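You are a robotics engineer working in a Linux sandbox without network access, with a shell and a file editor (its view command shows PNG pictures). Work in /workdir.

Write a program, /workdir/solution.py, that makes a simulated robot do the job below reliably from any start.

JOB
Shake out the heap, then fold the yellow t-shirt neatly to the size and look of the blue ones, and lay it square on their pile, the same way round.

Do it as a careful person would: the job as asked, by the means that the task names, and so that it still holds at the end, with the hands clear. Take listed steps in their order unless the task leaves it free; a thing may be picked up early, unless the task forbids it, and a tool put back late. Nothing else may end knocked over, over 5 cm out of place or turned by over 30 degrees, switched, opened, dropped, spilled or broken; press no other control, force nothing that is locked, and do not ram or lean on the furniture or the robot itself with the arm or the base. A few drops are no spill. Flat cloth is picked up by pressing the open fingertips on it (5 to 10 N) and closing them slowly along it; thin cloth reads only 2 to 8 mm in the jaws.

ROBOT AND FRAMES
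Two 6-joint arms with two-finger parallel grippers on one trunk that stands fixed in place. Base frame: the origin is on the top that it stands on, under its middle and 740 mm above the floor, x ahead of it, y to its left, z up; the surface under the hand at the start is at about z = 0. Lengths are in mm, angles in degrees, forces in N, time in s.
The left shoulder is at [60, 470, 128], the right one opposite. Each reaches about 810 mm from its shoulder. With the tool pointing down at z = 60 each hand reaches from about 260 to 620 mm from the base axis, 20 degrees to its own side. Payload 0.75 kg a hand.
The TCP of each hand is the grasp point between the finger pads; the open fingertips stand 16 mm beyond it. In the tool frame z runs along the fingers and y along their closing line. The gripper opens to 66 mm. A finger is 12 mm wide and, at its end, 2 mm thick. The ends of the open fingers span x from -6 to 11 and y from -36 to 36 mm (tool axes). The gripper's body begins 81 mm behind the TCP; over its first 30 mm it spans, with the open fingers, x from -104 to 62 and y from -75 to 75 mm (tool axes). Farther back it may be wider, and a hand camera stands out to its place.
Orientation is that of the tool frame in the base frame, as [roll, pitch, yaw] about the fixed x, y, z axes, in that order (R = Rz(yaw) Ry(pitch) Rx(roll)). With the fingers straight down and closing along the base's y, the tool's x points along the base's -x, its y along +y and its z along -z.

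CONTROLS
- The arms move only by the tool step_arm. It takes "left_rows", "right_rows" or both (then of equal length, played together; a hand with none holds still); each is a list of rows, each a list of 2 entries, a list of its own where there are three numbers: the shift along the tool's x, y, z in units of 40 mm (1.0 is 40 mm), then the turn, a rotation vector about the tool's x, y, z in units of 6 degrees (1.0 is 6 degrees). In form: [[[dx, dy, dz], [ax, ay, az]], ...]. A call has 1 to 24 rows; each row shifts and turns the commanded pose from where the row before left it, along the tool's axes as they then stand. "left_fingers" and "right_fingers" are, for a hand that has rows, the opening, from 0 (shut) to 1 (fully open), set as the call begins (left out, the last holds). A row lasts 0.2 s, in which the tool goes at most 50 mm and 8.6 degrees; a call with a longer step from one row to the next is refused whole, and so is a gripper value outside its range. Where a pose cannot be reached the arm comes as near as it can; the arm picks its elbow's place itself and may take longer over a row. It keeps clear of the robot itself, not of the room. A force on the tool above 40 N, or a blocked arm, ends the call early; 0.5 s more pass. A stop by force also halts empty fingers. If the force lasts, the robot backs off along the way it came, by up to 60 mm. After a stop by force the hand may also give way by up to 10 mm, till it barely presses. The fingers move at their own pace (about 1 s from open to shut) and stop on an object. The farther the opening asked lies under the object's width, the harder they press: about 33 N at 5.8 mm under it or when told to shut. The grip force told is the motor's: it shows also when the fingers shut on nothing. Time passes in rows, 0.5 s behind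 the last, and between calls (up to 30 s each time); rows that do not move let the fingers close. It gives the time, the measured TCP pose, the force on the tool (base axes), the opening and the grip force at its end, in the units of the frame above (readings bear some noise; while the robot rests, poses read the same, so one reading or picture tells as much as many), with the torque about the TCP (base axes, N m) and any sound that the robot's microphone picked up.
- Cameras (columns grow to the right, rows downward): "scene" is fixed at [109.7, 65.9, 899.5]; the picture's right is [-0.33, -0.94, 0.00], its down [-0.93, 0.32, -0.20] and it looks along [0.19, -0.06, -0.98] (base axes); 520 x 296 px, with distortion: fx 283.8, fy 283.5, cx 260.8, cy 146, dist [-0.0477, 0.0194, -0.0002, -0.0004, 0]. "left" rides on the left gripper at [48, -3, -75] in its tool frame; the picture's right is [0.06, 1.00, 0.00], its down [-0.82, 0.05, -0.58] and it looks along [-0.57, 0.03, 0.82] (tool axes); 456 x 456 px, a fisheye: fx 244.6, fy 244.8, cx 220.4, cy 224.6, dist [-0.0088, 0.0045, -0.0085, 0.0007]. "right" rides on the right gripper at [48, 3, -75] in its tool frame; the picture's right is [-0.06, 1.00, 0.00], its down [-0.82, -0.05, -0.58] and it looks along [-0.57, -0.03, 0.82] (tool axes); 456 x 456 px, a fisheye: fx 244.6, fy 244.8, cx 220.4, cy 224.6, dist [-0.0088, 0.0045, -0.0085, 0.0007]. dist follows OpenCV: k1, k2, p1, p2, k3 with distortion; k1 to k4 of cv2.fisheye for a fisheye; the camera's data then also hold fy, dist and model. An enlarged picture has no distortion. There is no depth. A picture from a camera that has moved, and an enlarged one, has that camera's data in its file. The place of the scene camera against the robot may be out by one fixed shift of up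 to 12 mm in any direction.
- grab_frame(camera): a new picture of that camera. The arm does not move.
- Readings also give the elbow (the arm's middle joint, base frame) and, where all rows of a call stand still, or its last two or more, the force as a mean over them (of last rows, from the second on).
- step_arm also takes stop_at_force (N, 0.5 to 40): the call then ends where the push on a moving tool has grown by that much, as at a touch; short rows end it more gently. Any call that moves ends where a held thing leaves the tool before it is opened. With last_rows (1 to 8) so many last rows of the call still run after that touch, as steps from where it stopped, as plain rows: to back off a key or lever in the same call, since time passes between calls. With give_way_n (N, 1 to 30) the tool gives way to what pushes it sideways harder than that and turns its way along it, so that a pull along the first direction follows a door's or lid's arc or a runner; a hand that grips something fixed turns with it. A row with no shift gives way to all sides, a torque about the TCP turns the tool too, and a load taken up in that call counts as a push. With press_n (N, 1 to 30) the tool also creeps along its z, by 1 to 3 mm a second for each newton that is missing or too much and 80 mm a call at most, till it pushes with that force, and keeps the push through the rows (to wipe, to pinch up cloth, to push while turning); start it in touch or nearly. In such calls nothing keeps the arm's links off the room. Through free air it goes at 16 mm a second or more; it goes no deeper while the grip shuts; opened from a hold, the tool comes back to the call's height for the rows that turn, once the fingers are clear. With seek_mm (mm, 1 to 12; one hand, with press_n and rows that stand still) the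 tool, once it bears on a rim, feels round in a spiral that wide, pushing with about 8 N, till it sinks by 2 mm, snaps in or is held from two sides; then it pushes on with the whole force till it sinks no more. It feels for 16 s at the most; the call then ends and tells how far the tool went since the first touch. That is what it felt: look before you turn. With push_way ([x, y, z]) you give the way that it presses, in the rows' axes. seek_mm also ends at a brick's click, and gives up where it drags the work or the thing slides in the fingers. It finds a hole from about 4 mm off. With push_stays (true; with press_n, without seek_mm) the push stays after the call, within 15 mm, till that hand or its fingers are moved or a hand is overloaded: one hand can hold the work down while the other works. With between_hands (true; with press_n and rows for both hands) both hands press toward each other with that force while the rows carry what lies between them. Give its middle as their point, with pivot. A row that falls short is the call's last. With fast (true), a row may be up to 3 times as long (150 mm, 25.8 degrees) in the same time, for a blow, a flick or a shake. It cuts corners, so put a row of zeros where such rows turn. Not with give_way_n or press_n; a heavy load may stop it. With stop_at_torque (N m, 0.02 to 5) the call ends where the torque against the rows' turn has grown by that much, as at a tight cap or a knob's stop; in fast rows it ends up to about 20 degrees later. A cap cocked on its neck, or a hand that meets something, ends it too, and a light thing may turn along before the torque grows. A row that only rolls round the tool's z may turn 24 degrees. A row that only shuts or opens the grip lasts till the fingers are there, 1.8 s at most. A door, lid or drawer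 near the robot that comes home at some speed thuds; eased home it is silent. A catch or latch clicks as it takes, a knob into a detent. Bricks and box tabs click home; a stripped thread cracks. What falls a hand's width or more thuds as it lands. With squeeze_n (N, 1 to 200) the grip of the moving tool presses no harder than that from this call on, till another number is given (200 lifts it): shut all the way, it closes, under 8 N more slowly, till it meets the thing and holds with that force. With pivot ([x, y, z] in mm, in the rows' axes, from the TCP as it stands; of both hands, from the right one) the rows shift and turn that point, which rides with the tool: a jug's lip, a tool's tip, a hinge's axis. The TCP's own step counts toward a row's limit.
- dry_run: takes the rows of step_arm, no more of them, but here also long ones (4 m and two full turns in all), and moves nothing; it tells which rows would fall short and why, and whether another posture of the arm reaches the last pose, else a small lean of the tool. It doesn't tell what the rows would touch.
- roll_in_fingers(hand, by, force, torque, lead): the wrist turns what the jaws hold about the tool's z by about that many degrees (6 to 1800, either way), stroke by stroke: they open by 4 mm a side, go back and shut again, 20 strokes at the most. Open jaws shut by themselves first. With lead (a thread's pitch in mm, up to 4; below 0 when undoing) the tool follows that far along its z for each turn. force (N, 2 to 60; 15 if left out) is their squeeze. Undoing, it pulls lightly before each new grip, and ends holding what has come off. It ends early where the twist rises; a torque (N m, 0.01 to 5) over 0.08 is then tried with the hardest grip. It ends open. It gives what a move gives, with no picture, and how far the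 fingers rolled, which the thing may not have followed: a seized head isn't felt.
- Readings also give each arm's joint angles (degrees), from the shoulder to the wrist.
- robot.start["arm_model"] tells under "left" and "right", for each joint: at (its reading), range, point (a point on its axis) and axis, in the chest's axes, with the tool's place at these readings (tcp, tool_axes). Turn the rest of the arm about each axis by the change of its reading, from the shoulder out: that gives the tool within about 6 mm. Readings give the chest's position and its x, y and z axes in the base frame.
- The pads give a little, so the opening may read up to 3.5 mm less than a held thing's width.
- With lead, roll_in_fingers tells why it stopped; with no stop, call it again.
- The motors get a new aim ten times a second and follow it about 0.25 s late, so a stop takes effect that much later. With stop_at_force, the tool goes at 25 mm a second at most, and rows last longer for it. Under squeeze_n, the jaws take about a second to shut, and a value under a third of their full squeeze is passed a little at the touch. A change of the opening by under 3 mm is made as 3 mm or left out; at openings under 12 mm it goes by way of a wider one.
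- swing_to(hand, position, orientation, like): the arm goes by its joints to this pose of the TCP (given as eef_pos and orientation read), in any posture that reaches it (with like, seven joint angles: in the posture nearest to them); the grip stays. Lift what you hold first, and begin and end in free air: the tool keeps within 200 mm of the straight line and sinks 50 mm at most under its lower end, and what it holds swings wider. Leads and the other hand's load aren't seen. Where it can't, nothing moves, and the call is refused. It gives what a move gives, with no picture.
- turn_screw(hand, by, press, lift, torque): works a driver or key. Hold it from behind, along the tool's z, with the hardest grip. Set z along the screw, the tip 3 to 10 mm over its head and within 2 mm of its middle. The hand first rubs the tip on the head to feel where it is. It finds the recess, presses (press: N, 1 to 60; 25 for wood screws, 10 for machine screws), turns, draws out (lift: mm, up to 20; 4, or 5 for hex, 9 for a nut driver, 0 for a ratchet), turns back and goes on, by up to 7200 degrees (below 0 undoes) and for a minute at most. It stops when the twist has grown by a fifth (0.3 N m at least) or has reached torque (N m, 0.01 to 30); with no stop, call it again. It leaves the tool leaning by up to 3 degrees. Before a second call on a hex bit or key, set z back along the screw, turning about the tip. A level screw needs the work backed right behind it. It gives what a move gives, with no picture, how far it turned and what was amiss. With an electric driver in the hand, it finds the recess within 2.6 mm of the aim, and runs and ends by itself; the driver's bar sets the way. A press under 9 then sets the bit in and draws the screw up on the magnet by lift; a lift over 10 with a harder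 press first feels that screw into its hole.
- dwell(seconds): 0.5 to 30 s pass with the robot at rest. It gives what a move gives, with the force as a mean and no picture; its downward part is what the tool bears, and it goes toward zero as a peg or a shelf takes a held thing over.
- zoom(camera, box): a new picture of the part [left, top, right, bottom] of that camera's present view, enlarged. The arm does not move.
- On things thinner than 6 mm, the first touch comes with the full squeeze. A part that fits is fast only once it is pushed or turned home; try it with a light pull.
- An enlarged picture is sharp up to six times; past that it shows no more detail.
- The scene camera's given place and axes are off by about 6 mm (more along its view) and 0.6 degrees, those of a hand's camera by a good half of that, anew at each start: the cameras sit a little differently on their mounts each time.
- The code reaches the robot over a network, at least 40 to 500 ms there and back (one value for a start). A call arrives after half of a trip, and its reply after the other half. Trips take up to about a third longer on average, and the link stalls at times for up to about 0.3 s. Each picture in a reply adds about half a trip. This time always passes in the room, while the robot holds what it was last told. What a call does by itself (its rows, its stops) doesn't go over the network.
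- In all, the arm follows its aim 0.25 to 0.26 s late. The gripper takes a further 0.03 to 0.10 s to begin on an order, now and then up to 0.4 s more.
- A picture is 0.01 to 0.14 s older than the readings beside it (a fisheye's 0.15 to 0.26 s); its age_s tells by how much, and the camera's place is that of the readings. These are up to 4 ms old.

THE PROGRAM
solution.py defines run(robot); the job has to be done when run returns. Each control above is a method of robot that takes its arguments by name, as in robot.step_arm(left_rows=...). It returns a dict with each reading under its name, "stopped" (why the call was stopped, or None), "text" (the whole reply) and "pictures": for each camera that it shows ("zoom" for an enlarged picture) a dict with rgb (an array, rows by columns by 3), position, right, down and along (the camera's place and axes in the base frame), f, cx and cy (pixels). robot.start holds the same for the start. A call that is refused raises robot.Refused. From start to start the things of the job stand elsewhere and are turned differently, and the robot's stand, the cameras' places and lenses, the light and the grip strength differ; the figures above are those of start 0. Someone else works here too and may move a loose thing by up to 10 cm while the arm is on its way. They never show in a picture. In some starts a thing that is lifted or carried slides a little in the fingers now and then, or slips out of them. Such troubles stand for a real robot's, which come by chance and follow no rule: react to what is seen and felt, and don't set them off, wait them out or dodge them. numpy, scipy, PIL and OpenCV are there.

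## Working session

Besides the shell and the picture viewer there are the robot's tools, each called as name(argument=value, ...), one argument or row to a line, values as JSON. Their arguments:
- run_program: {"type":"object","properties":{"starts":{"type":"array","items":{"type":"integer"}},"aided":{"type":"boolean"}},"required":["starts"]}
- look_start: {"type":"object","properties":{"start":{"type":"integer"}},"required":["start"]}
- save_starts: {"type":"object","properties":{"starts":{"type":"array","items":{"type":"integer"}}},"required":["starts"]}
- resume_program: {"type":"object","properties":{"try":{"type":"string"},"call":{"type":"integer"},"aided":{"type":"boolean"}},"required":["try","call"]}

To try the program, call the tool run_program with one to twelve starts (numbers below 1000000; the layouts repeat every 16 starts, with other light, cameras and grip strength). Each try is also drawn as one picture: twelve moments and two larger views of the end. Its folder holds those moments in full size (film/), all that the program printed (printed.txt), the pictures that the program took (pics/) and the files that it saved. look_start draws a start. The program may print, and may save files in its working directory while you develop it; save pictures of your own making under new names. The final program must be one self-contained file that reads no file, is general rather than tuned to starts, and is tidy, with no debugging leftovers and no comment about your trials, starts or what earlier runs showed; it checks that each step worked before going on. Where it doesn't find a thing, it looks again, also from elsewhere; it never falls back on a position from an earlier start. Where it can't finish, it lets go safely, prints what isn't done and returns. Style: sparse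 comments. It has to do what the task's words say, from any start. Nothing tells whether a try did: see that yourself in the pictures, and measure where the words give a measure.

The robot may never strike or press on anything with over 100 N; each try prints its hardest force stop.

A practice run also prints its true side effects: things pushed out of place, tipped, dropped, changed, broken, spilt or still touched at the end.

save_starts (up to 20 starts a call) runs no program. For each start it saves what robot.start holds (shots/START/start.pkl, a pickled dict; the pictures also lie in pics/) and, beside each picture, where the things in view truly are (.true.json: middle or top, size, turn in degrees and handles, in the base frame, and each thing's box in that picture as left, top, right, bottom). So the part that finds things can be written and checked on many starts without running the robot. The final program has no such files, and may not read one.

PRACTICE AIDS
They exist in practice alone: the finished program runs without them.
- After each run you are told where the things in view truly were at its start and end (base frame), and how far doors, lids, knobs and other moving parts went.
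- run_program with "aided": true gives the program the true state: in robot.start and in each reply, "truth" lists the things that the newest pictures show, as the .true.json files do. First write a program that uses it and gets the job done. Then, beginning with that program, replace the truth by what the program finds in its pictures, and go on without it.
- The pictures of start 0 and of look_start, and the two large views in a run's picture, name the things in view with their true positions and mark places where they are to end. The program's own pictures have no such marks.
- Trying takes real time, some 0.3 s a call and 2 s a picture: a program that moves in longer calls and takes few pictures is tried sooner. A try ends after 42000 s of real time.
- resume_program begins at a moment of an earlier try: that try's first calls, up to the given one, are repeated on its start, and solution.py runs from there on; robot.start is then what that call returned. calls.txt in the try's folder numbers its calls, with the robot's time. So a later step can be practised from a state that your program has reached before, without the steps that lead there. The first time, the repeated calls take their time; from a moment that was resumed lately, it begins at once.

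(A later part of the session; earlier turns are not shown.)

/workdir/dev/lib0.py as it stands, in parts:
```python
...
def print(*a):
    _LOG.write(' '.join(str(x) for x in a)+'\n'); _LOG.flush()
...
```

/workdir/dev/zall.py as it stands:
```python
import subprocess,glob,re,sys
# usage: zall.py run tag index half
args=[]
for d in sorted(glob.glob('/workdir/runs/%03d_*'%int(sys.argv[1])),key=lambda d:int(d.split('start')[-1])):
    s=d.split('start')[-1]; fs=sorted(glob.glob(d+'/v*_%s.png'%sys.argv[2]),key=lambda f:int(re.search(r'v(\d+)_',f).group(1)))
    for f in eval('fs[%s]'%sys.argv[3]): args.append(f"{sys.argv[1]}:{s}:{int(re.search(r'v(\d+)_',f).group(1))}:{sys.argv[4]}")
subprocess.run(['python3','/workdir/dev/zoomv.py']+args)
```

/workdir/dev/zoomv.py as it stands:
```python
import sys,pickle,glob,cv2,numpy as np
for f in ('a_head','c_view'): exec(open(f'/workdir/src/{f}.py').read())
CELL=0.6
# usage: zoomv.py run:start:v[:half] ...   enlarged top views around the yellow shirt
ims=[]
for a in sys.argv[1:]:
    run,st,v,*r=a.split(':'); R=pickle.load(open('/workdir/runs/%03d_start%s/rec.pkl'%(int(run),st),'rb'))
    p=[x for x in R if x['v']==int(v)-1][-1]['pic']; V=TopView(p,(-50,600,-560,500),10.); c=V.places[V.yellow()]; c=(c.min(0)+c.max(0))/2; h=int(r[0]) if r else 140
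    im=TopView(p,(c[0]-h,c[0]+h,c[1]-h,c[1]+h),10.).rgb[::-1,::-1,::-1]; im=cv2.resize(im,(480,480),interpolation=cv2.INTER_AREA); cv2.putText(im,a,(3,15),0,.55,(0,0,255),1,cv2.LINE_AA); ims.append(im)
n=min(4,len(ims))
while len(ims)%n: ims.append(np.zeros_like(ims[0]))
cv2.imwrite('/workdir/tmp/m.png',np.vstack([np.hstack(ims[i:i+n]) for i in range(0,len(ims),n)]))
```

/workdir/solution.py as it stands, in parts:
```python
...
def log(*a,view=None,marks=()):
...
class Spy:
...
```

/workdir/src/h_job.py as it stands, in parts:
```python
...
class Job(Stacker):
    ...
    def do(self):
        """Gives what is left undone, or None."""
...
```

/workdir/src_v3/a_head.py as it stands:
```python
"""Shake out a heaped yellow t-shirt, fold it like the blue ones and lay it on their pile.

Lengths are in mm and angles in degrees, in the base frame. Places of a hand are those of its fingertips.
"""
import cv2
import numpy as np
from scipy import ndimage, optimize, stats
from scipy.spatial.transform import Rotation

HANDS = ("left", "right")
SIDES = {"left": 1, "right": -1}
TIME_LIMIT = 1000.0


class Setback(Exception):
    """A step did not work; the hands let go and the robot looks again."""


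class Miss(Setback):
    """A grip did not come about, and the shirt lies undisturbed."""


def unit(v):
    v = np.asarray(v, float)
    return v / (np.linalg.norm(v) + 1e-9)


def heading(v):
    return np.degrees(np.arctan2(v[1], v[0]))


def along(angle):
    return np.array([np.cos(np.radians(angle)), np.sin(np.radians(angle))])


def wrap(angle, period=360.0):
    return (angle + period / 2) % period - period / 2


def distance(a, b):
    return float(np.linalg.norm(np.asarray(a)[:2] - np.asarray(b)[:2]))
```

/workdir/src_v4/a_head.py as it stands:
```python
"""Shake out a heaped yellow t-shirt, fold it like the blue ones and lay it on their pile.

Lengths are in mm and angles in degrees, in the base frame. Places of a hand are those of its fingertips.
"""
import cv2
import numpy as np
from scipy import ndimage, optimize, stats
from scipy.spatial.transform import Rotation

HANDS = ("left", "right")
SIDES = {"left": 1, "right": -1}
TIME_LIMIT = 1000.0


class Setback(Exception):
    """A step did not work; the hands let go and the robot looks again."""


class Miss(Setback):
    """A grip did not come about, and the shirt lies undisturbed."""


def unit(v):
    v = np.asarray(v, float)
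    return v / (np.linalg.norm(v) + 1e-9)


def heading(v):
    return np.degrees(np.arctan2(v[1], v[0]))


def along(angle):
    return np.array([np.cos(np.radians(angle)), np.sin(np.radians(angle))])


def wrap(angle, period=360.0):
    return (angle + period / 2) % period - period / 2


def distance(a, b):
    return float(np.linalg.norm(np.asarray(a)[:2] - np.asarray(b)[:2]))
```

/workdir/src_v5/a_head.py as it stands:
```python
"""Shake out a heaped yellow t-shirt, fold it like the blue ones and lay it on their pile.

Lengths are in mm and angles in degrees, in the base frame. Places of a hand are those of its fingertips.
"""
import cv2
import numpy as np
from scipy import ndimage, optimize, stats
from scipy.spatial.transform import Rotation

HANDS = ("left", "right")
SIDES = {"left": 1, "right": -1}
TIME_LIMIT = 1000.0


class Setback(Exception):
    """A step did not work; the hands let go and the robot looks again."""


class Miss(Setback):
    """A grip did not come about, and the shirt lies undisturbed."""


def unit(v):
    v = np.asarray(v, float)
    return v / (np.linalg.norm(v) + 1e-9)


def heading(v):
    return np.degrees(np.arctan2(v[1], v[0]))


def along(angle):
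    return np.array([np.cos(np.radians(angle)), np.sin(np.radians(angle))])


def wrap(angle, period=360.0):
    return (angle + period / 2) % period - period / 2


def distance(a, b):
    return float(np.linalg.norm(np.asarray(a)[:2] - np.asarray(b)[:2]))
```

run_program(
  starts=[79,72,77],
  aided=true,
)

```text
start 79: the program ran to its end; ended at 66 s after 39 calls; force stops 0; side effects: none; picture: runs/039_start79/film.png
truly, at the start (base frame, mm): yellow t-shirt middle [228.0, 20.0, 35.0], its own corners (two of the hem, then the upper outer ends) [[272.0, 13.0, 1.0], [222.0, -7.0, 2.0], [112.0, 11.0, 1.0], [268.0, 78.0, 1.0]], the middle of its top edge [198.0, 21.0, 56.0], 18% lying open; folded blue t-shirt middle [254.0, -301.0, 31.0], turned 86.0 degrees; folded blue t-shirt middle [244.0, -301.0, 10.0], turned 84.0 degrees
truly, at the end (base frame, mm): yellow t-shirt middle [236.0, 42.0, 34.0], its own corners (two of the hem, then the upper outer ends) [[283.0, 39.0, 1.0], [231.0, 12.0, 2.0], [115.0, 15.0, 3.0], [270.0, 100.0, 1.0]], the middle of its top edge [204.0, 39.0, 54.0], 18% lying open; folded blue t-shirt middle [238.0, -284.0, 31.0], turned 81.0 degrees; folded blue t-shirt middle [234.0, -279.0, 10.0], turned 78.0 degrees

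start 72: the program ran to its end; ended at 52 s after 25 calls; force stops 0; side effects: none; picture: runs/039_start72/film.png
truly, at the start (base frame, mm): yellow t-shirt middle [252.0, 20.0, 35.0], its own corners (two of the hem, then the upper outer ends) [[208.0, 27.0, 1.0], [258.0, 47.0, 2.0], [368.0, 29.0, 1.0], [212.0, -38.0, 1.0]], the middle of its top edge [282.0, 19.0, 56.0], 18% lying open; folded blue t-shirt middle [268.0, -294.0, 31.0], turned 123.0 degrees; folded blue t-shirt middle [263.0, -299.0, 10.0], turned 120.0 degrees
truly, at the end (base frame, mm): yellow t-shirt middle [206.0, -147.0, 24.0], its own corners (two of the hem, then the upper outer ends) [[156.0, -143.0, 1.0], [206.0, -113.0, 1.0], [336.0, -107.0, 8.0], [164.0, -220.0, 1.0]], the middle of its top edge [249.0, -146.0, 28.0], 20% lying open; folded blue t-shirt middle [258.0, -302.0, 31.0], turned 122.0 degrees; folded blue t-shirt middle [250.0, -304.0, 10.0], turned 119.0 degrees

start 77: the program ran to its end; ended at 29 s after 18 calls; force stops 0; side effects: none; picture: runs/039_start77/film.png
truly, at the start (base frame, mm): yellow t-shirt middle [274.0, 17.0, 32.0], its own corners (two of the hem, then the upper outer ends) [[270.0, 96.0, 1.0], [278.0, 24.0, 1.0], [176.0, -32.0, 1.0], [351.0, 72.0, 1.0]], the middle of its top edge [252.0, -67.0, 5.0], 21% lying open; folded blue t-shirt middle [273.0, -326.0, 31.0], turned 93.0 degrees; folded blue t-shirt middle [261.0, -332.0, 10.0], turned 90.0 degrees
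truly, at the end (base frame, mm): yellow t-shirt middle [271.0, -73.0, 25.0], its own corners (two of the hem, then the upper outer ends) [[250.0, 43.0, 2.0], [248.0, -28.0, 2.0], [155.0, -101.0, 1.0], [358.0, -9.0, 1.0]], the middle of its top edge [238.0, -153.0, 3.0], 23% lying open; folded blue t-shirt middle [271.0, -325.0, 31.0], turned 93.0 degrees; folded blue t-shirt middle [259.0, -328.0, 10.0], turned 92.0 degrees
```

resume_program(
  try="038_start71",
  call=28,
  aided=true,
)

```text
start 71: the program ran to its end; ended at 128 s after 33 calls; force stops 0; side effects: none; picture: runs/040_start71/film.png
truly, at the start (base frame, mm): yellow t-shirt middle [256.0, -27.0, 32.0], its own corners (two of the hem, then the upper outer ends) [[260.0, -106.0, 1.0], [252.0, -34.0, 1.0], [354.0, 22.0, 1.0], [179.0, -82.0, 1.0]], the middle of its top edge [278.0, 57.0, 5.0], 21% lying open; folded blue t-shirt middle [304.0, -425.0, 31.0], turned 100.0 degrees; folded blue t-shirt middle [293.0, -437.0, 10.0], turned 98.0 degrees
truly, at the end (base frame, mm): yellow t-shirt middle [258.0, 39.0, 5.0], its own corners (two of the hem, then the upper outer ends) [[84.0, -172.0, 24.0], [355.0, -195.0, 2.0], [497.0, 123.0, 8.0], [218.0, 146.0, 9.0]], the middle of its top edge [259.0, 235.0, 2.0], 84% lying open; folded blue t-shirt middle [304.0, -425.0, 31.0], turned 100.0 degrees; folded blue t-shirt middle [293.0, -437.0, 10.0], turned 98.0 degrees
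the shirt does not lie open
```

```bash
cd /workdir; cut -c1-170 runs/039_start79/log.txt; cut -c1-170 runs/039_start72/log.txt; python3 dev/story.py 40; python3 dev/vs.py 40 71 'lie|lay' 300
```

```text
  [2 t=2.5 +1] 9r  L[273 499 190] F[5 0 2] w66.0 g0.1 R[ 269 -499  228] F[ 4 -1  3] w66.0 g0.0 
<v01> pile [ 239. -311.] -4 0.955 1.0 [([254.0, -301.0, 31.0], -4.0), ([244.0, -301.0, 10.0], -6.0)]
push 90 138 0
  [4 t=6.6 +2] 16r  R[ 238 -469  117] F[1 0 2] w66.0 g0.1 
  [6 t=8.7 +1] 7r  R[ 260 -467   26] F[ 1 -1  3] w66.0 g0.1 
  [7 t=11.7 +10] 12r  R[ 246 -276   29] F[-5 -9 13] w65.6 g0.1 
  [8 t=13.0 +18] 4r  R[ 236 -314  150] F[ 0  0 -4] w66.0 g0.0 
  [9 t=16.8 +2] 16r  R[ 267 -498  223] F[-3  2 -3] w66.0 g0.2 
<v02> pile [ 258. -163.] -22 0.968 1.0 [([272.0, -159.0, 31.0], -22.0), ([264.0, -162.0, 10.0], -26.0)]
push 0 54 16
  [11 t=20.9 +2] 16r  R[  76 -129  119] F[0 1 2] w66.0 g0.0 
  [13 t=23.0 +1] 7r  R[  75 -126   28] F[0 0 2] w66.0 g0.0 
  [14 t=25.2 +14] 8r  R[ 179 -198   23] F[-1  4 -4] w66.0 g0.1 
  [15 t=26.6 +2] 4r  R[ 145 -201  155] F[ 0  0 -4] w66.0 g0.0 
  [16 t=30.7 +3] 18r  R[ 267 -500  224] F[-3  0 -4] w66.0 g0.1 
<v03> pile [ 313. -183.] -7 0.964 1.0 [([327.0, -177.0, 31.0], -6.0), ([318.0, -171.0, 10.0], -10.0)]
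<v04> pile [ 313. -183.] -6 0.96 1.0 [([327.0, -177.0, 31.0], -6.0), ([318.0, -171.0, 10.0], -10.0)]
push 270 138 -21
  [19 t=34.1 +2] 12r  R[347 -27 125] F[2 1 2] w66.0 g0.1 
  [21 t=36.2 +6] 7r  R[348 -22  32] F[0 1 3] w66.0 g0.1 
  [22 t=39.2 +10] 12r  R[ 337 -224   18] F[ 5  6 -2] w66.0 g0.0 
  [23 t=40.6 +1] 4r  R[ 353 -201  148] F[-1  0 -3] w66.0 g0.1 
  [24 t=42.6 +1] 7r  R[ 270 -502  228] F[4 0 2] w66.0 g0.0 
<v05> pile [ 273. -327.] -20 0.966 1.0 [([287.0, -320.0, 31.0], -21.0), ([279.0, -322.0, 10.0], -23.0)]
push 180 24 -1
  [26 t=45.1 +2] 8r  R[ 431 -396  117] F[-4  0  0] w66.0 g0.1 
  [28 t=47.2 +1] 7r  R[ 437 -394   28] F[1 0 2] w66.0 g0.1 
  [29 t=48.8 +2] 5r  R[ 362 -372   21] F[ 7  1 -2] w66.0 g0.1 
  [30 t=50.2 +2] 4r  R[ 388 -385  151] F[ 0  1 -3] w66.0 g0.1 
  [31 t=52.3 +1] 8r  R[ 270 -498  227] F[3 0 2] w66.0 g0.1 
<v06> pile [ 236. -318.] -17 0.937 1.0 [([249.0, -310.0, 31.0], -17.0), ([245.0, -311.0, 10.0], -20.0)]
push 90 24 7
  [33 t=56.8 +3] 18r  R[ 243 -484  117] F[0 1 3] w66.0 g0.1 
  [35 t=58.8 +1] 7r  R[ 265 -483   26] F[ 1 -1  3] w66.0 g0.0 
  [36 t=60.4 +2] 5r  R[ 268 -402   25] F[ 5 -2 -1] w66.0 g0.1 
  [37 t=61.8 +1] 4r  R[ 254 -434  150] F[ 0  1 -3] w66.0 g0.1 
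  [38 t=65.8 +3] 17r  R[ 266 -500  224] F[-4  1 -3] w66.0 g0.1 
<v07> pile [ 227. -291.] -9 0.941 1.0 [([238.0, -284.0, 31.0], -9.0), ([234.0, -279.0, 10.0], -12.0)]
  [2 t=3.2 +2] 9r  L[272 498 190] F[4 0 2] w66.0 g0.0 R[ 269 -499  230] F[ 3 -2  3] w66.0 g0.1 
<v01> pile [ 280. -295.] 33 0.944 1.0 [([268.0, -294.0, 31.0], 33.0), ([263.0, -299.0, 10.0], 30.0)]
push 90 126 -38
  [4 t=7.3 +2] 12r  R[ 335 -449  120] F[1 0 3] w66.0 g0.1 
  [6 t=10.4 +1] 7r  R[ 335 -448   27] F[ 2 -1  2] w66.0 g0.0 
  [7 t=14.1 +7] 14r  R[ 205 -272   27] F[3 0 1] w66.0 g0.0 
  [8 t=15.9 +10] 4r  R[ 195 -309  152] F[ 0  0 -3] w66.0 g0.1 
  [9 t=20.0 +2] 16r  R[ 267 -498  224] F[-4  2 -4] w66.0 g0.0 
<v02> pile [ 249. -164.] -3 0.968 1.0 [([240.0, -163.0, 31.0], -3.0), ([230.0, -162.0, 10.0], -6.0)]
<v03> pile [ 249. -163.] -2 0.969 1.0 [([240.0, -163.0, 31.0], -3.0), ([230.0, -162.0, 10.0], -6.0)]
push 270 138 33
  [12 t=24.9 +5] 12r  R[223  -5 121] F[ -4 -12  -1] w66.0 g0.0 
  [14 t=27.9 +32] 7r  R[225   0  33] F[ -4 -12   5] w66.0 g0.0 
  [15 t=31.7 +69] 14r  R[ 202 -215   24] F[0 7 1] w66.0 g0.0 
  [16 t=33.4 +22] 4r  R[ 184 -196  150] F[ 0 -1 -4] w66.0 g0.2 
  [17 t=36.8 +5] 12r  R[ 266 -500  223] F[-2  0 -4] w66.0 g0.1 
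<v04> pile [ 281. -325.] 19 0.931 1.0 [([268.0, -323.0, 31.0], 22.0), ([259.0, -329.0, 10.0], 19.0)]
push 90 30 9
  [19 t=41.1 +2] 13r  R[ 372 -460  120] F[ 1 -1  2] w66.0 g0.0 
  [21 t=44.1 +1] 7r  R[ 373 -460   27] F[ 2 -1  2] w66.0 g0.0 
  [22 t=46.2 +8] 6r  R[ 353 -371   21] F[ 4  0 -2] w66.0 g0.1 
  [23 t=47.9 +9] 4r  R[ 368 -399  150] F[-1  1 -4] w66.0 g0.1 
  [24 t=51.2 +2] 12r  R[ 272 -499  228] F[4 1 3] w66.0 g0.1 
<v05> pile [ 269. -302.] 31 0.928 1.0 [([258.0, -302.0, 31.0], 32.0), ([250.0, -304.0, 10.0], 29.0)]
== 71 end t 127.1 
   v02 t0 fit0.931 -- (189,122,6,269,103) lay420 w6.0/3.1 
   v06 t96 fit0.917 -- (155,117,224,44,41) lay360 w3.6/2.8 
   v10 t127 fit0.926 -U (256,49,261,3,142)
(604, 1640, 3)
```

View /workdir/tmp/m.png

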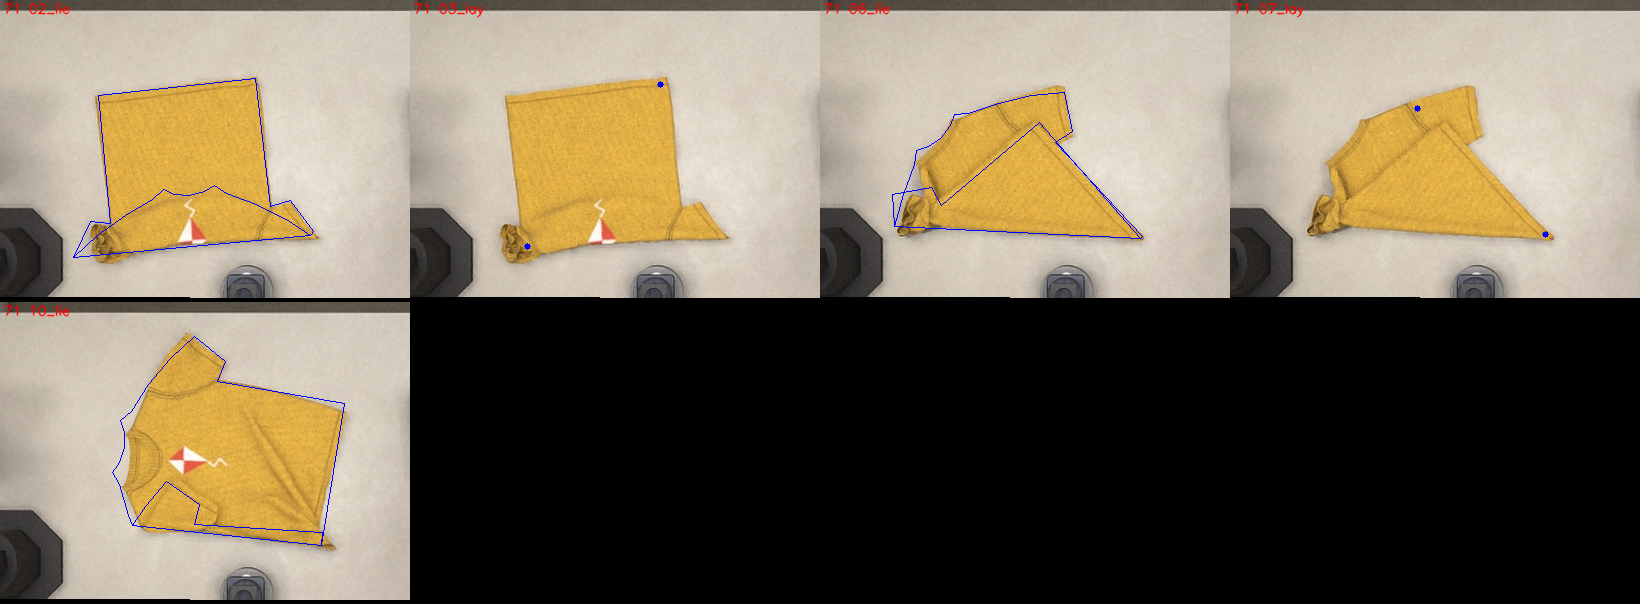

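```bash
cd /workdir; cat >> src/h_job.py <<'E'


def run(robot):
    undone = Job(robot).do()
    if undone:
        print("Not done:", undone)
E
sed -i 's/^TIME_LIMIT = 1000.0/TIME_LIMIT = 1400.0/' src/a_head.py
cat > dev/x19.py <<'E'
TIME_LIMIT=900.0
def run(robot):
    undone=Job(Spy(robot)).do(); log("END",undone); print("END",undone)
E
bash dev/build.sh x19; python3 -c "import ast;ast.parse(open('solution.py').read())"; rm -rf src_v6; cp -r src src_v6
```

```text
(no output)
```

run_program(
  starts=[80,81,82,83,84,85,86,87,88,91,93,95],
  aided=true,
)

```text
start 80: the program ran to its end; ended at 225 s after 119 calls; force stops 0; side effects: none; picture: runs/041_start80/film.png
truly, at the start (base frame, mm): yellow t-shirt middle [224.0, 17.0, 32.0], its own corners (two of the hem, then the upper outer ends) [[220.0, 96.0, 1.0], [228.0, 24.0, 1.0], [126.0, -32.0, 1.0], [301.0, 72.0, 1.0]], the middle of its top edge [202.0, -67.0, 5.0], 21% lying open; folded blue t-shirt middle [310.0, -349.0, 31.0], turned 93.0 degrees; folded blue t-shirt middle [298.0, -355.0, 10.0], turned 91.0 degrees
truly, at the end (base frame, mm): yellow t-shirt middle [318.0, -348.0, 57.0], its own corners (two of the hem, then the upper outer ends) [[228.0, -370.0, 45.0], [244.0, -346.0, 43.0], [260.0, -382.0, 65.0], [257.0, -313.0, 57.0]], the middle of its top edge [208.0, -346.0, 43.0], 26% lying open; folded blue t-shirt middle [306.0, -344.0, 31.0], turned 93.0 degrees; folded blue t-shirt middle [294.0, -349.0, 10.0], turned 90.0 degrees
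END None

start 81: the program ran to its end; ended at 246 s after 124 calls; force stops 0; side effects: none; picture: runs/041_start81/film.png
truly, at the start (base frame, mm): yellow t-shirt middle [252.0, -30.0, 35.0], its own corners (two of the hem, then the upper outer ends) [[208.0, -23.0, 1.0], [258.0, -3.0, 2.0], [368.0, -21.0, 1.0], [212.0, -88.0, 1.0]], the middle of its top edge [282.0, -31.0, 56.0], 18% lying open; folded blue t-shirt middle [339.0, -425.0, 31.0], turned 81.0 degrees; folded blue t-shirt middle [329.0, -422.0, 10.0], turned 79.0 degrees
truly, at the end (base frame, mm): yellow t-shirt middle [340.0, -421.0, 56.0], its own corners (two of the hem, then the upper outer ends) [[229.0, -442.0, 47.0], [251.0, -439.0, 54.0], [287.0, -472.0, 63.0], [283.0, -388.0, 53.0]], the middle of its top edge [234.0, -419.0, 54.0], 25% lying open; folded blue t-shirt middle [333.0, -412.0, 31.0], turned 87.0 degrees; folded blue t-shirt middle [322.0, -411.0, 10.0], turned 86.0 degrees
END None

start 82: the program ran to its end; ended at 397 s after 205 calls; force stops 0; side effects: none; picture: runs/041_start82/film.png
truly, at the start (base frame, mm): yellow t-shirt middle [274.0, -33.0, 32.0], its own corners (two of the hem, then the upper outer ends) [[270.0, 46.0, 1.0], [278.0, -26.0, 1.0], [176.0, -82.0, 1.0], [351.0, 22.0, 1.0]], the middle of its top edge [252.0, -117.0, 5.0], 21% lying open; folded blue t-shirt middle [305.0, -359.0, 31.0], turned 115.0 degrees; folded blue t-shirt middle [298.0, -365.0, 10.0], turned 112.0 degrees
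truly, at the end (base frame, mm): yellow t-shirt middle [327.0, -349.0, 55.0], its own corners (two of the hem, then the upper outer ends) [[287.0, -458.0, 43.0], [246.0, -384.0, 47.0], [295.0, -406.0, 62.0], [277.0, -354.0, 52.0]], the middle of its top edge [224.0, -391.0, 43.0], 28% lying open; folded blue t-shirt middle [310.0, -348.0, 31.0], turned 120.0 degrees; folded blue t-shirt middle [303.0, -351.0, 10.0], turned 117.0 degrees
END None

start 83: the program ran to its end; ended at 245 s after 137 calls; force stops 0; side effects: none; picture: runs/041_start83/film.png
truly, at the start (base frame, mm): yellow t-shirt middle [224.0, 17.0, 32.0], its own corners (two of the hem, then the upper outer ends) [[220.0, 96.0, 1.0], [228.0, 24.0, 1.0], [126.0, -32.0, 1.0], [301.0, 72.0, 1.0]], the middle of its top edge [202.0, -67.0, 5.0], 21% lying open; folded blue t-shirt middle [325.0, -299.0, 31.0], turned 111.0 degrees; folded blue t-shirt middle [317.0, -307.0, 10.0], turned 108.0 degrees
truly, at the end (base frame, mm): yellow t-shirt middle [334.0, -281.0, 54.0], its own corners (two of the hem, then the upper outer ends) [[275.0, -331.0, 56.0], [230.0, -254.0, 46.0], [268.0, -329.0, 58.0], [260.0, -263.0, 49.0]], the middle of its top edge [244.0, -342.0, 43.0], 28% lying open; folded blue t-shirt middle [324.0, -288.0, 31.0], turned 113.0 degrees; folded blue t-shirt middle [315.0, -293.0, 10.0], turned 111.0 degrees
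Gripping again: the right hand has not got all the cloth
END None

start 84: the program ran to its end; ended at 277 s after 128 calls; force stops 0; side effects: none; picture: runs/041_start84/film.png
truly, at the start (base frame, mm): yellow t-shirt middle [202.0, 20.0, 35.0], its own corners (two of the hem, then the upper outer ends) [[158.0, 27.0, 1.0], [208.0, 47.0, 2.0], [318.0, 29.0, 1.0], [162.0, -38.0, 1.0]], the middle of its top edge [232.0, 19.0, 56.0], 18% lying open; folded blue t-shirt middle [309.0, -346.0, 31.0], turned 117.0 degrees; folded blue t-shirt middle [302.0, -351.0, 10.0], turned 114.0 degrees
truly, at the end (base frame, mm): yellow t-shirt middle [320.0, -339.0, 55.0], its own corners (two of the hem, then the upper outer ends) [[264.0, -405.0, 59.0], [238.0, -367.0, 55.0], [285.0, -419.0, 63.0], [246.0, -331.0, 53.0]], the middle of its top edge [226.0, -391.0, 45.0], 27% lying open; folded blue t-shirt middle [312.0, -345.0, 31.0], turned 120.0 degrees; folded blue t-shirt middle [305.0, -349.0, 10.0], turned 118.0 degrees
END None

start 85: the program ran to its end; ended at 226 s after 132 calls; force stops 0; side effects: none; picture: runs/041_start85/film.png
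truly, at the start (base frame, mm): yellow t-shirt middle [202.0, 20.0, 35.0], its own corners (two of the hem, then the upper outer ends) [[158.0, 27.0, 1.0], [208.0, 47.0, 2.0], [318.0, 29.0, 1.0], [162.0, -38.0, 1.0]], the middle of its top edge [232.0, 19.0, 56.0], 18% lying open; folded blue t-shirt middle [330.0, -344.0, 31.0], turned 85.0 degrees; folded blue t-shirt middle [320.0, -343.0, 10.0], turned 83.0 degrees
truly, at the end (base frame, mm): yellow t-shirt middle [330.0, -343.0, 56.0], its own corners (two of the hem, then the upper outer ends) [[232.0, -372.0, 54.0], [237.0, -320.0, 47.0], [281.0, -400.0, 69.0], [260.0, -308.0, 62.0]], the middle of its top edge [228.0, -339.0, 46.0], 25% lying open; folded blue t-shirt middle [325.0, -343.0, 31.0], turned 91.0 degrees; folded blue t-shirt middle [315.0, -346.0, 10.0], turned 89.0 degrees
Looking again: the right hand has not got all the cloth
END None

start 86: the program ran to its end; ended at 387 s after 193 calls; force stops 0; side effects: none; picture: runs/041_start86/film.png
truly, at the start (base frame, mm): yellow t-shirt middle [228.0, 20.0, 35.0], its own corners (two of the hem, then the upper outer ends) [[272.0, 13.0, 1.0], [222.0, -7.0, 2.0], [112.0, 10.0, 1.0], [268.0, 78.0, 1.0]], the middle of its top edge [198.0, 21.0, 56.0], 18% lying open; folded blue t-shirt middle [305.0, -332.0, 31.0], turned 66.0 degrees; folded blue t-shirt middle [296.0, -337.0, 10.0], turned 64.0 degrees
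truly, at the end (base frame, mm): yellow t-shirt middle [312.0, -339.0, 56.0], its own corners (two of the hem, then the upper outer ends) [[210.0, -377.0, 45.0], [230.0, -314.0, 48.0], [242.0, -361.0, 63.0], [262.0, -299.0, 56.0]], the middle of its top edge [207.0, -312.0, 43.0], 27% lying open; folded blue t-shirt middle [300.0, -331.0, 31.0], turned 76.0 degrees; folded blue t-shirt middle [291.0, -328.0, 10.0], turned 75.0 degrees
END None

start 87: the program ran to its end; ended at 309 s after 152 calls; force stops 0; side effects: none; picture: runs/041_start87/film.png
truly, at the start (base frame, mm): yellow t-shirt middle [256.0, -27.0, 32.0], its own corners (two of the hem, then the upper outer ends) [[260.0, -106.0, 1.0], [252.0, -34.0, 1.0], [354.0, 22.0, 1.0], [179.0, -82.0, 1.0]], the middle of its top edge [278.0, 57.0, 5.0], 21% lying open; folded blue t-shirt middle [304.0, -425.0, 31.0], turned 100.0 degrees; folded blue t-shirt middle [293.0, -437.0, 10.0], turned 98.0 degrees
truly, at the end (base frame, mm): yellow t-shirt middle [313.0, -419.0, 56.0], its own corners (two of the hem, then the upper outer ends) [[231.0, -500.0, 46.0], [218.0, -426.0, 49.0], [277.0, -461.0, 66.0], [268.0, -403.0, 51.0]], the middle of its top edge [208.0, -447.0, 43.0], 28% lying open; folded blue t-shirt middle [304.0, -416.0, 31.0], turned 107.0 degrees; folded blue t-shirt middle [294.0, -424.0, 10.0], turned 105.0 degrees
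END None

start 88: the program ran to its end; ended at 291 s after 162 calls; force stops 0; side effects: none; picture: runs/041_start88/film.png
truly, at the start (base frame, mm): yellow t-shirt middle [252.0, 20.0, 35.0], its own corners (two of the hem, then the upper outer ends) [[208.0, 27.0, 1.0], [258.0, 47.0, 2.0], [368.0, 29.0, 1.0], [212.0, -38.0, 1.0]], the middle of its top edge [282.0, 19.0, 56.0], 18% lying open; folded blue t-shirt middle [268.0, -294.0, 31.0], turned 123.0 degrees; folded blue t-shirt middle [263.0, -299.0, 10.0], turned 120.0 degrees
truly, at the end (base frame, mm): yellow t-shirt middle [273.0, -293.0, 56.0], its own corners (two of the hem, then the upper outer ends) [[215.0, -369.0, 44.0], [183.0, -301.0, 44.0], [225.0, -358.0, 64.0], [203.0, -303.0, 59.0]], the middle of its top edge [186.0, -350.0, 43.0], 27% lying open; folded blue t-shirt middle [272.0, -299.0, 31.0], turned 123.0 degrees; folded blue t-shirt middle [265.0, -302.0, 10.0], turned 119.0 degrees
Pushing again: right hand out of reach, approached as far as the arm can
END None

start 91: the program ran to its end; ended at 255 s after 136 calls; force stops 0; side effects: none; picture: runs/041_start91/film.png
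truly, at the start (base frame, mm): yellow t-shirt middle [252.0, -30.0, 35.0], its own corners (two of the hem, then the upper outer ends) [[208.0, -23.0, 1.0], [258.0, -3.0, 2.0], [368.0, -21.0, 1.0], [212.0, -88.0, 1.0]], the middle of its top edge [282.0, -31.0, 56.0], 18% lying open; folded blue t-shirt middle [316.0, -422.0, 31.0], turned 79.0 degrees; folded blue t-shirt middle [306.0, -420.0, 10.0], turned 76.0 degrees
truly, at the end (base frame, mm): yellow t-shirt middle [321.0, -433.0, 56.0], its own corners (two of the hem, then the upper outer ends) [[227.0, -457.0, 46.0], [234.0, -417.0, 47.0], [263.0, -490.0, 67.0], [254.0, -392.0, 56.0]], the middle of its top edge [213.0, -418.0, 43.0], 27% lying open; folded blue t-shirt middle [314.0, -431.0, 31.0], turned 89.0 degrees; folded blue t-shirt middle [303.0, -432.0, 10.0], turned 87.0 degrees
END None

start 93: the program ran to its end; ended at 343 s after 188 calls; force stops 0; side effects: none; picture: runs/041_start93/film.png
truly, at the start (base frame, mm): yellow t-shirt middle [274.0, 17.0, 32.0], its own corners (two of the hem, then the upper outer ends) [[270.0, 96.0, 1.0], [278.0, 24.0, 1.0], [176.0, -32.0, 1.0], [351.0, 72.0, 1.0]], the middle of its top edge [252.0, -67.0, 5.0], 21% lying open; folded blue t-shirt middle [273.0, -326.0, 31.0], turned 93.0 degrees; folded blue t-shirt middle [261.0, -332.0, 10.0], turned 90.0 degrees
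truly, at the end (base frame, mm): yellow t-shirt middle [291.0, -320.0, 56.0], its own corners (two of the hem, then the upper outer ends) [[213.0, -366.0, 51.0], [194.0, -273.0, 47.0], [232.0, -350.0, 70.0], [227.0, -332.0, 47.0]], the middle of its top edge [182.0, -331.0, 49.0], 28% lying open; folded blue t-shirt middle [279.0, -319.0, 31.0], turned 99.0 degrees; folded blue t-shirt middle [267.0, -329.0, 10.0], turned 97.0 degrees
Looking again: the left hand has not got all the cloth
END None

start 95: the program ran to its end; ended at 336 s after 160 calls; force stops 0; side effects: none; picture: runs/041_start95/film.png
truly, at the start (base frame, mm): yellow t-shirt middle [228.0, 20.0, 35.0], its own corners (two of the hem, then the upper outer ends) [[272.0, 13.0, 1.0], [222.0, -7.0, 2.0], [112.0, 11.0, 1.0], [268.0, 78.0, 1.0]], the middle of its top edge [198.0, 21.0, 56.0], 18% lying open; folded blue t-shirt middle [254.0, -301.0, 31.0], turned 86.0 degrees; folded blue t-shirt middle [244.0, -301.0, 10.0], turned 84.0 degrees
truly, at the end (base frame, mm): yellow t-shirt middle [250.0, -313.0, 57.0], its own corners (two of the hem, then the upper outer ends) [[163.0, -364.0, 45.0], [161.0, -341.0, 45.0], [210.0, -375.0, 69.0], [190.0, -283.0, 60.0]], the middle of its top edge [150.0, -342.0, 48.0], 25% lying open; folded blue t-shirt middle [251.0, -300.0, 31.0], turned 107.0 degrees; folded blue t-shirt middle [241.0, -309.0, 10.0], turned 105.0 degrees
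END None
```

```bash
cd /workdir; python3 dev/story.py 41 | cut -c1-260; python3 dev/flaw.py 41; python3 dev/zall.py 41 laid : 150
```

```text
== 80 end t 224.4 
   v02 t3 fit0.402 -- (135,-101,82,283,-6) w4.5 rope408 w3.0 
   v06 t61 fit0.878 -- (197,81,213,45,60) lay353 w3.6/2.7 
   v10 t91 fit0.96 FU (244,31,264,361,129) lay382 w3.0/3.3 
   v14 t116 fit0.978 F- (226,33,269,4,80) w2.4 
   t139 <v17> strip 438 [191, 163, 137] 3.9 -2 w4.8 
   t163 <v20> half 220 [193, 167] 1.4 -82 push 90 168 10 
   t179 <v24> half 220 [193, 167] 1.4 -82 w5.7/6.0 
   t210 <v30> laid [0.3  0.09 0.67 0.41 0.16 0.21 0.26] [([296.0, -183.0, 31.0], 8. push 270 168 -5
== 81 end t 245.8 
   v02 t3 fit0.362 -- (192,14,232,0,0) w3.2 rope450 w3.2 
   v06 t60 fit0.89 -- (173,107,215,44,42) lay354 w3.2/3.6 
   v10 t92 fit0.967 FU (241,35,265,359,129) lay384 w7.6/3.2 
   v14 t124 fit0.979 F- (230,33,270,2,81) w3.2 
   t148 <v17> strip 437 [178, 152, 128] 4.4 -6 w5.6 
   t173 <v20> half 216 [178, 159] 1.5 -75 push 90 240 29 
   t191 <v24> half 215 [178, 159] 1.4 -75 w6.0/7.6 
   t230 <v31> laid [0.43 0.42 0.69 0.37 0.43 0.11 0.24] [([304.0, -177.0, 31.0], 23 push 270 246 -30
== 82 end t 396.3 
   v02 t3 fit0.409 -- (313,-117,208,180,0) w2.8 rope430 w3.3 
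   v06 t59 fit0.965 -- (206,83,351,273,83) lay440 w3.9/3.3 
   v10 t88 fit0.958 -- (203,103,212,48,52) lay361 STOP:stopped in row 1 (right hand): the held  w3.5/2.4 
   v14 t117 fit0.917 -U (234,66,264,3,121) lay330 STOP:stopped in row 2 (right hand): the held  w4.0/6.5 
   v18 t150 fit0.978 F- (241,8,265,362,128) w3.4 rope399 w2.8 
   v22 t204 fit0.939 -U (144,113,231,48,60) lay358 w3.2/2.9 
   v26 t229 fit0.976 F- (252,44,269,358,138) lay364 w3.5/2.8 
   v30 t255 fit0.972 FU (257,41,270,-2,144) lay388 w3.6/3.6 
   v34 t283 fit0.973 F- (234,41,270,3,84) w2.5 
   t306 <v37> strip 443 [188, 166, 140] 4.9 -4 w5.2 
   t329 <v40> half 220 [186, 172] 1.5 -79 push 90 186 -22 
   t344 <v44> half 220 [186, 172] 1.5 -79 w6.2/5.7 
   t382 <v51> laid [0.21 0.2  0.58 0.13 0.27 0.63 0.19] [([266.0, -163.0, 31.0], 1. push 270 198 24
== 83 end t 244.9 
   v02 t2 fit0.392 -- (265,-57,209,180,0) w8.3 rope432 w3.6 
   v06 t58 fit0.921 -- (212,89,209,47,61) lay356 w3.9/2.9 
   v10 t91 fit0.945 FU (250,87,263,0,128) lay378 w7.3/7.8 
   v14 t120 fit0.967 F- (239,80,269,3,84) w3.4 !the right hand has not got all the cloth 
   v17 t136 fit0.974 F- (244,79,269,2,84) w7.1 
   t162 <v20> strip 431 [181, 156, 142] 5.4 -8 w5.2 
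   t185 <v23> half 218 [181, 159] 1.7 -84 push 90 102 -6 
   t198 <v27> half 218 [181, 159] 1.7 -84 w6.2/6.0 
   t233 <v34> laid [0.58 0.76 0.9  0.06 0.23 0.95 0.43] [([300.0, -207.0, 31.0], 12 push 270 96 9
== 84 end t 275.9 
   v02 t3 fit0.0 -- (180,-108,198,218,22) w2.9 rope440 w3.6 
   v06 t62 fit0.935 -- (159,112,222,44,39) lay359 w2.9/7.7 
   v10 t100 fit0.943 FU (241,56,261,4,124) lay382 w3.2/7.6 
   v14 t133 fit0.965 F- (233,44,272,2,81) w3.1 
   t158 <v17> strip 438 [176, 154, 139] 4.4 -9 w5.2 
   t186 <v20> half 223 [177, 158] 1.5 -79 push 90 162 -29 
   t210 <v24> half 223 [178, 158] 1.6 -79 w5.9/5.8 
   t260 <v31> laid [0.48 0.4  0.71 0.01 0.14 0.   0.41] [([280.0, -185.0, 31.0], -2 push 270 162 29
== 85 end t 225.8 
   v02 t2 fit0.355 -- (139,73,235,0,-0) w3.5 rope434 w7.5 
   v06 t56 fit0.924 -- (172,103,220,45,47) lay357 STOP:stopped in row 1 (right hand): the held  w3.0/3.5 
   v10 t84 fit0.962 FU (259,28,268,-1,144) lay387 w3.1/2.5 !the right hand has not got all the cloth 
   v14 t105 fit0.96 FU (261,26,268,-3,141) lay389 w3.4/3.4 
   v18 t128 fit0.966 F- (233,39,274,1,84) w3.0 
   t148 <v21> strip 440 [176, 154, 142] 3.6 -11 w4.5 
   t171 <v24> half 219 [177, 159] 2.5 -79 push 90 156 23 
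   t185 <v28> half 219 [177, 159] 2.4 -79 w6.3/5.2 
   t213 <v34> laid [0.26 0.27 0.61 0.45 0.13 0.63 0.25] [([309.0, -183.0, 31.0], 19 push 270 162 -19
== 86 end t 387.0 
   v02 t3 fit0.379 -- (294,-46,220,180,-0) w3.1 rope399 w2.9 
   v06 t58 fit0.748 -- (280,139,263,235,27) STOP:stopped in row 5 (left hand): the held t w6.2 rope391 STOP:stopped in row 1 (right hand): the held  w6.2 
   v10 t127 fit0.827 -- (141,64,221,49,37) w3.1 rope396 w3.1 
   v14 t181 fit0.897 -U (136,116,230,39,34) lay356 w3.1/2.6 
   v18 t219 fit0.973 F- (244,56,268,-1,133) lay360 w2.4/2.9 
   v22 t244 fit0.975 FU (250,46,264,358,144) lay380 w3.4/3.1 
   v26 t269 fit0.975 F- (229,44,267,4,75) w2.6 
   t292 <v29> strip 432 [186, 160, 140] 3.9 3 w4.6 
   t318 <v32> half 220 [188, 169] 2.1 -82 push 90 138 41 
   t334 <v36> half 220 [188, 169] 2.1 -82 w6.5/5.3 
   t374 <v43> laid [0.5  0.56 0.71 0.46 0.64 0.42 0.27] [([302.0, -194.0, 31.0], 17 push 270 132 -36
== 87 end t 308.2 
   v02 t3 fit0.397 -- (298,-89,44,360,0) w7.7 rope423 w3.5 
   v06 t68 fit0.91 -- (169,100,221,45,45) lay356 w2.9/3.2 
   v10 t101 fit0.902 -U (242,56,261,6,131) lay356 w3.8/3.5 
   v14 t130 fit0.966 F- (247,33,268,362,140) lay367 w3.2/2.9 
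   v18 t157 fit0.971 FU (250,36,269,356,140) lay389 w3.5/3.2 
   v22 t184 fit0.97 F- (237,33,271,3,84) w2.6 
   t208 <v25> strip 437 [186, 166, 148] 4.2 -6 w5.1 
   t233 <v28> half 217 [189, 169] 1.8 -84 push 90 228 -7 
   t250 <v32> half 217 [189, 169] 1.8 -84 w6.7/6.7 
   t292 <v39> laid [0.3  0.22 0.63 0.06 0.14 0.21 0.05] [([264.0, -184.0, 31.0], 6. push 270 240 7
== 88 end t 290.5 
   v02 t2 fit0.36 -- (189,86,235,0,-0) w3.5 rope449 w3.1 
   v06 t54 fit0.936 -- (170,116,218,44,42) lay358 STOP:stopped in row 2 (right hand): the held  w3.5/2.7 
   v10 t82 fit0.922 -U (262,110,258,10,138) lay359 w2.0/7.0 
   v14 t115 fit0.963 F- (270,93,264,358,157) lay369 w3.1/2.7 
   v18 t140 fit0.972 FU (256,108,267,358,150) lay388 w3.1/3.5 
   v22 t165 fit0.966 F- (235,108,272,2,85) w3.1 
   t186 <v25> strip 440 [192, 164, 142] 5.6 -11 w5.1 
   t210 <v28> half 220 [193, 167] 4.8 -79 push 90 126 -38 !right hand out of reach, approached as far push 0 30 -1 
   t240 <v33> half 220 [193, 166] 4.8 -79 w5.1/5.9 
   t267 <v39> laid [0.4  0.41 0.71 0.1  0.09 0.   0.3 ] [([275.0, -174.0, 31.0], 6. push 270 120 11 push 180 30 8
== 91 end t 254.3 
   v03 t8 fit0.367 -- (339,-149,353,75,0) w3.2 rope454 w3.6 
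   v07 t64 fit0.95 -- (178,111,218,45,58) lay358 w3.2/3.2 
   v11 t93 fit0.968 FU (250,41,272,356,144) lay388 w3.2/3.6 
   v15 t120 fit0.967 F- (231,42,273,1,81) w2.8 
   t143 <v18> strip 440 [178, 157, 140] 3.6 -9 w5.2 
   t170 <v21> half 215 [177, 160] 1.1 -81 push 90 222 27 
   t199 <v26> half 216 [176, 160] 1.1 -81 w6.8/6.4 
   t235 <v32> laid [0.4  0.3  0.63 0.17 0.37 0.53 0.67] [([294.0, -201.0, 31.0], 16 push 270 222 -20
== 93 end t 342.5 
   v02 t2 fit0.408 -- (317,-46,218,180,0) w3.8 rope429 w3.4 
   v06 t56 fit0.94 -U (209,102,-2,277,121) w3.8 rope367 
   v09 t82 fit0.67 -- (293,340,72,180,0) w1.2 !the left hand has not got all the cloth 
   v11 t98 fit0.656 -- (291,337,74,180,0) w1.9 rope449 w3.6 
   v15 t150 fit0.945 -- (229,108,-4,268,97) lay429 w2.9/3.4 
   v19 t178 fit0.883 -- (207,87,213,48,57) lay367 w2.9/2.9 
   v23 t208 fit0.944 FU (246,42,267,4,133) lay383 w2.9/3.6 
   v27 t233 fit0.959 F- (253,40,271,360,95) w2.4 
   t255 <v30> strip 444 [187, 168, 152] 2.8 -14 w5.0 
   t278 <v33> half 227 [185, 169] 1.2 -84 push 90 144 -4 
   t293 <v37> half 226 [185, 168] 1.7 -84 w6.5/3.8 
   t330 <v44> laid [0.69 1.03 0.87 0.06 0.13 0.21 0.2 ] [([271.0, -174.0, 31.0], -2 push 270 144 9
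== 95 end t 334.9 
   v02 t3 fit0.0 -- (259,172,286,183,-1) w3.9 rope430 w3.9 
   v06 t62 fit0.939 -- (197,89,211,44,70) lay367 w7.0/7.8 
   v10 t98 fit0.97 FU (232,50,262,-2,131) lay386 w3.5/3.5 
   v14 t128 fit0.977 F- (222,68,274,0,74) lay368 w3.1/3.5 
   v18 t156 fit0.977 FU (243,73,271,-2,134) lay385 w3.1/3.1 
   v22 t183 fit0.977 F- (236,67,272,2,90) w3.1 
   t213 <v25> strip 440 [180, 155, 133] 3.5 -14 w5.1 
   t240 <v28> half 216 [176, 163] 2.8 -79 push 90 120 0 
   t258 <v32> half 216 [176, 163] 2.5 -79 w4.3/5.9 
   t294 <v38> laid [0.73 0.37 0.52 0.15 0.27 0.21 0.42] [([237.0, -175.0, 31.0], -3 push 270 114 17 push 270 12 -4 push 270 12 -4
edges size square askew bulge collar front
41  80 v30 0.32 0.10 0.66 0.42 0.11 0.32 0.28 ok  [-111  -87] [121 104] [11.  8.] neck [-99   3] [[111, 72], [-85, 89], [-99, -76], [107, -73]] top 79.0
41  81 v31 0.49 0.34 0.70 0.58 0.42 0.00 0.17 ok  [-110  -97] [114  90] [17.  1.] neck [-98 -11] [[101, 77], [-84, 87], [-86, -94], [105, -65]] top 78.0
41  82 v51 0.15 0.17 0.57 0.01 0.27 0.74 0.21 ok  [-115  -94] [120 102] [13.  6.] neck [-95   6] [[111, 78], [-88, 91], [-93, -96], [112, -78]] top 77.0
41  83 v34 0.55 0.73 0.90 0.05 0.19 0.95 0.42 ok  [-117  -99] [125 111] [ 10. -11.] neck [-94 -18] [[110, 80], [-90, 108], [-82, -106], [119, -68]] top 77.0
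41  84 v31 0.67 0.32 0.70 0.02 0.09 0.11 0.28 ok  [-100 -104] [124  87] [16. -7.] neck [-96   2] [[117, 71], [-89, 99], [-90, -96], [114, -62]] top 77.0
41  85 v34 0.30 0.27 0.59 0.36 0.14 0.74 0.25 ok  [-114  -95] [111  94] [6. 4.] neck [-98   8] [[108, 76], [-112, 62], [-93, -96], [104, -67]] top 78.0
41  86 v43 0.58 0.59 0.73 0.40 0.57 0.42 0.19 ok  [-111 -106] [123 101] [13.  5.] neck [-94  -5] [[109, 83], [-84, 90], [-82, -106], [114, -72]] top 79.0
41  87 v39 0.33 0.22 0.62 0.11 0.28 0.11 0.06 ok  [-112 -101] [117  98] [11.  1.] neck [-100   -2] [[113, 72], [-92, 88], [-89, -103], [108, -74]] top 76.0
41  88 v39 0.37 0.42 0.71 0.01 0.09 0.11 0.32 ok  [-117  -95] [113 108] [8. 8.] neck [-99   3] [[106, 77], [-90, 100], [-99, -89], [104, -71]] top 77.0
41  91 v32 0.82 0.26 0.64 0.26 0.35 0.53 0.41 ok  [-116 -105] [110  83] [1. 0.] neck [-101   10] [[110, 70], [-97, 90], [-97, -95], [101, -72]] top 77.0
41  93 v44 0.62 0.96 0.84 0.01 0.15 0.11 0.21 ok  [-111 -102] [126 113] [18.  1.] neck [-96   3] [[116, 74], [-72, 107], [-84, -106], [120, -56]] top 80.0
41  95 v38 0.69 0.35 0.53 0.01 0.31 0.11 0.41 ok  [-122  -97] [102  89] [ 4. -8.] neck [-109  -12] [[89, 66], [-99, 73], [-102, -100], [95, -77]] top 80.0
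```

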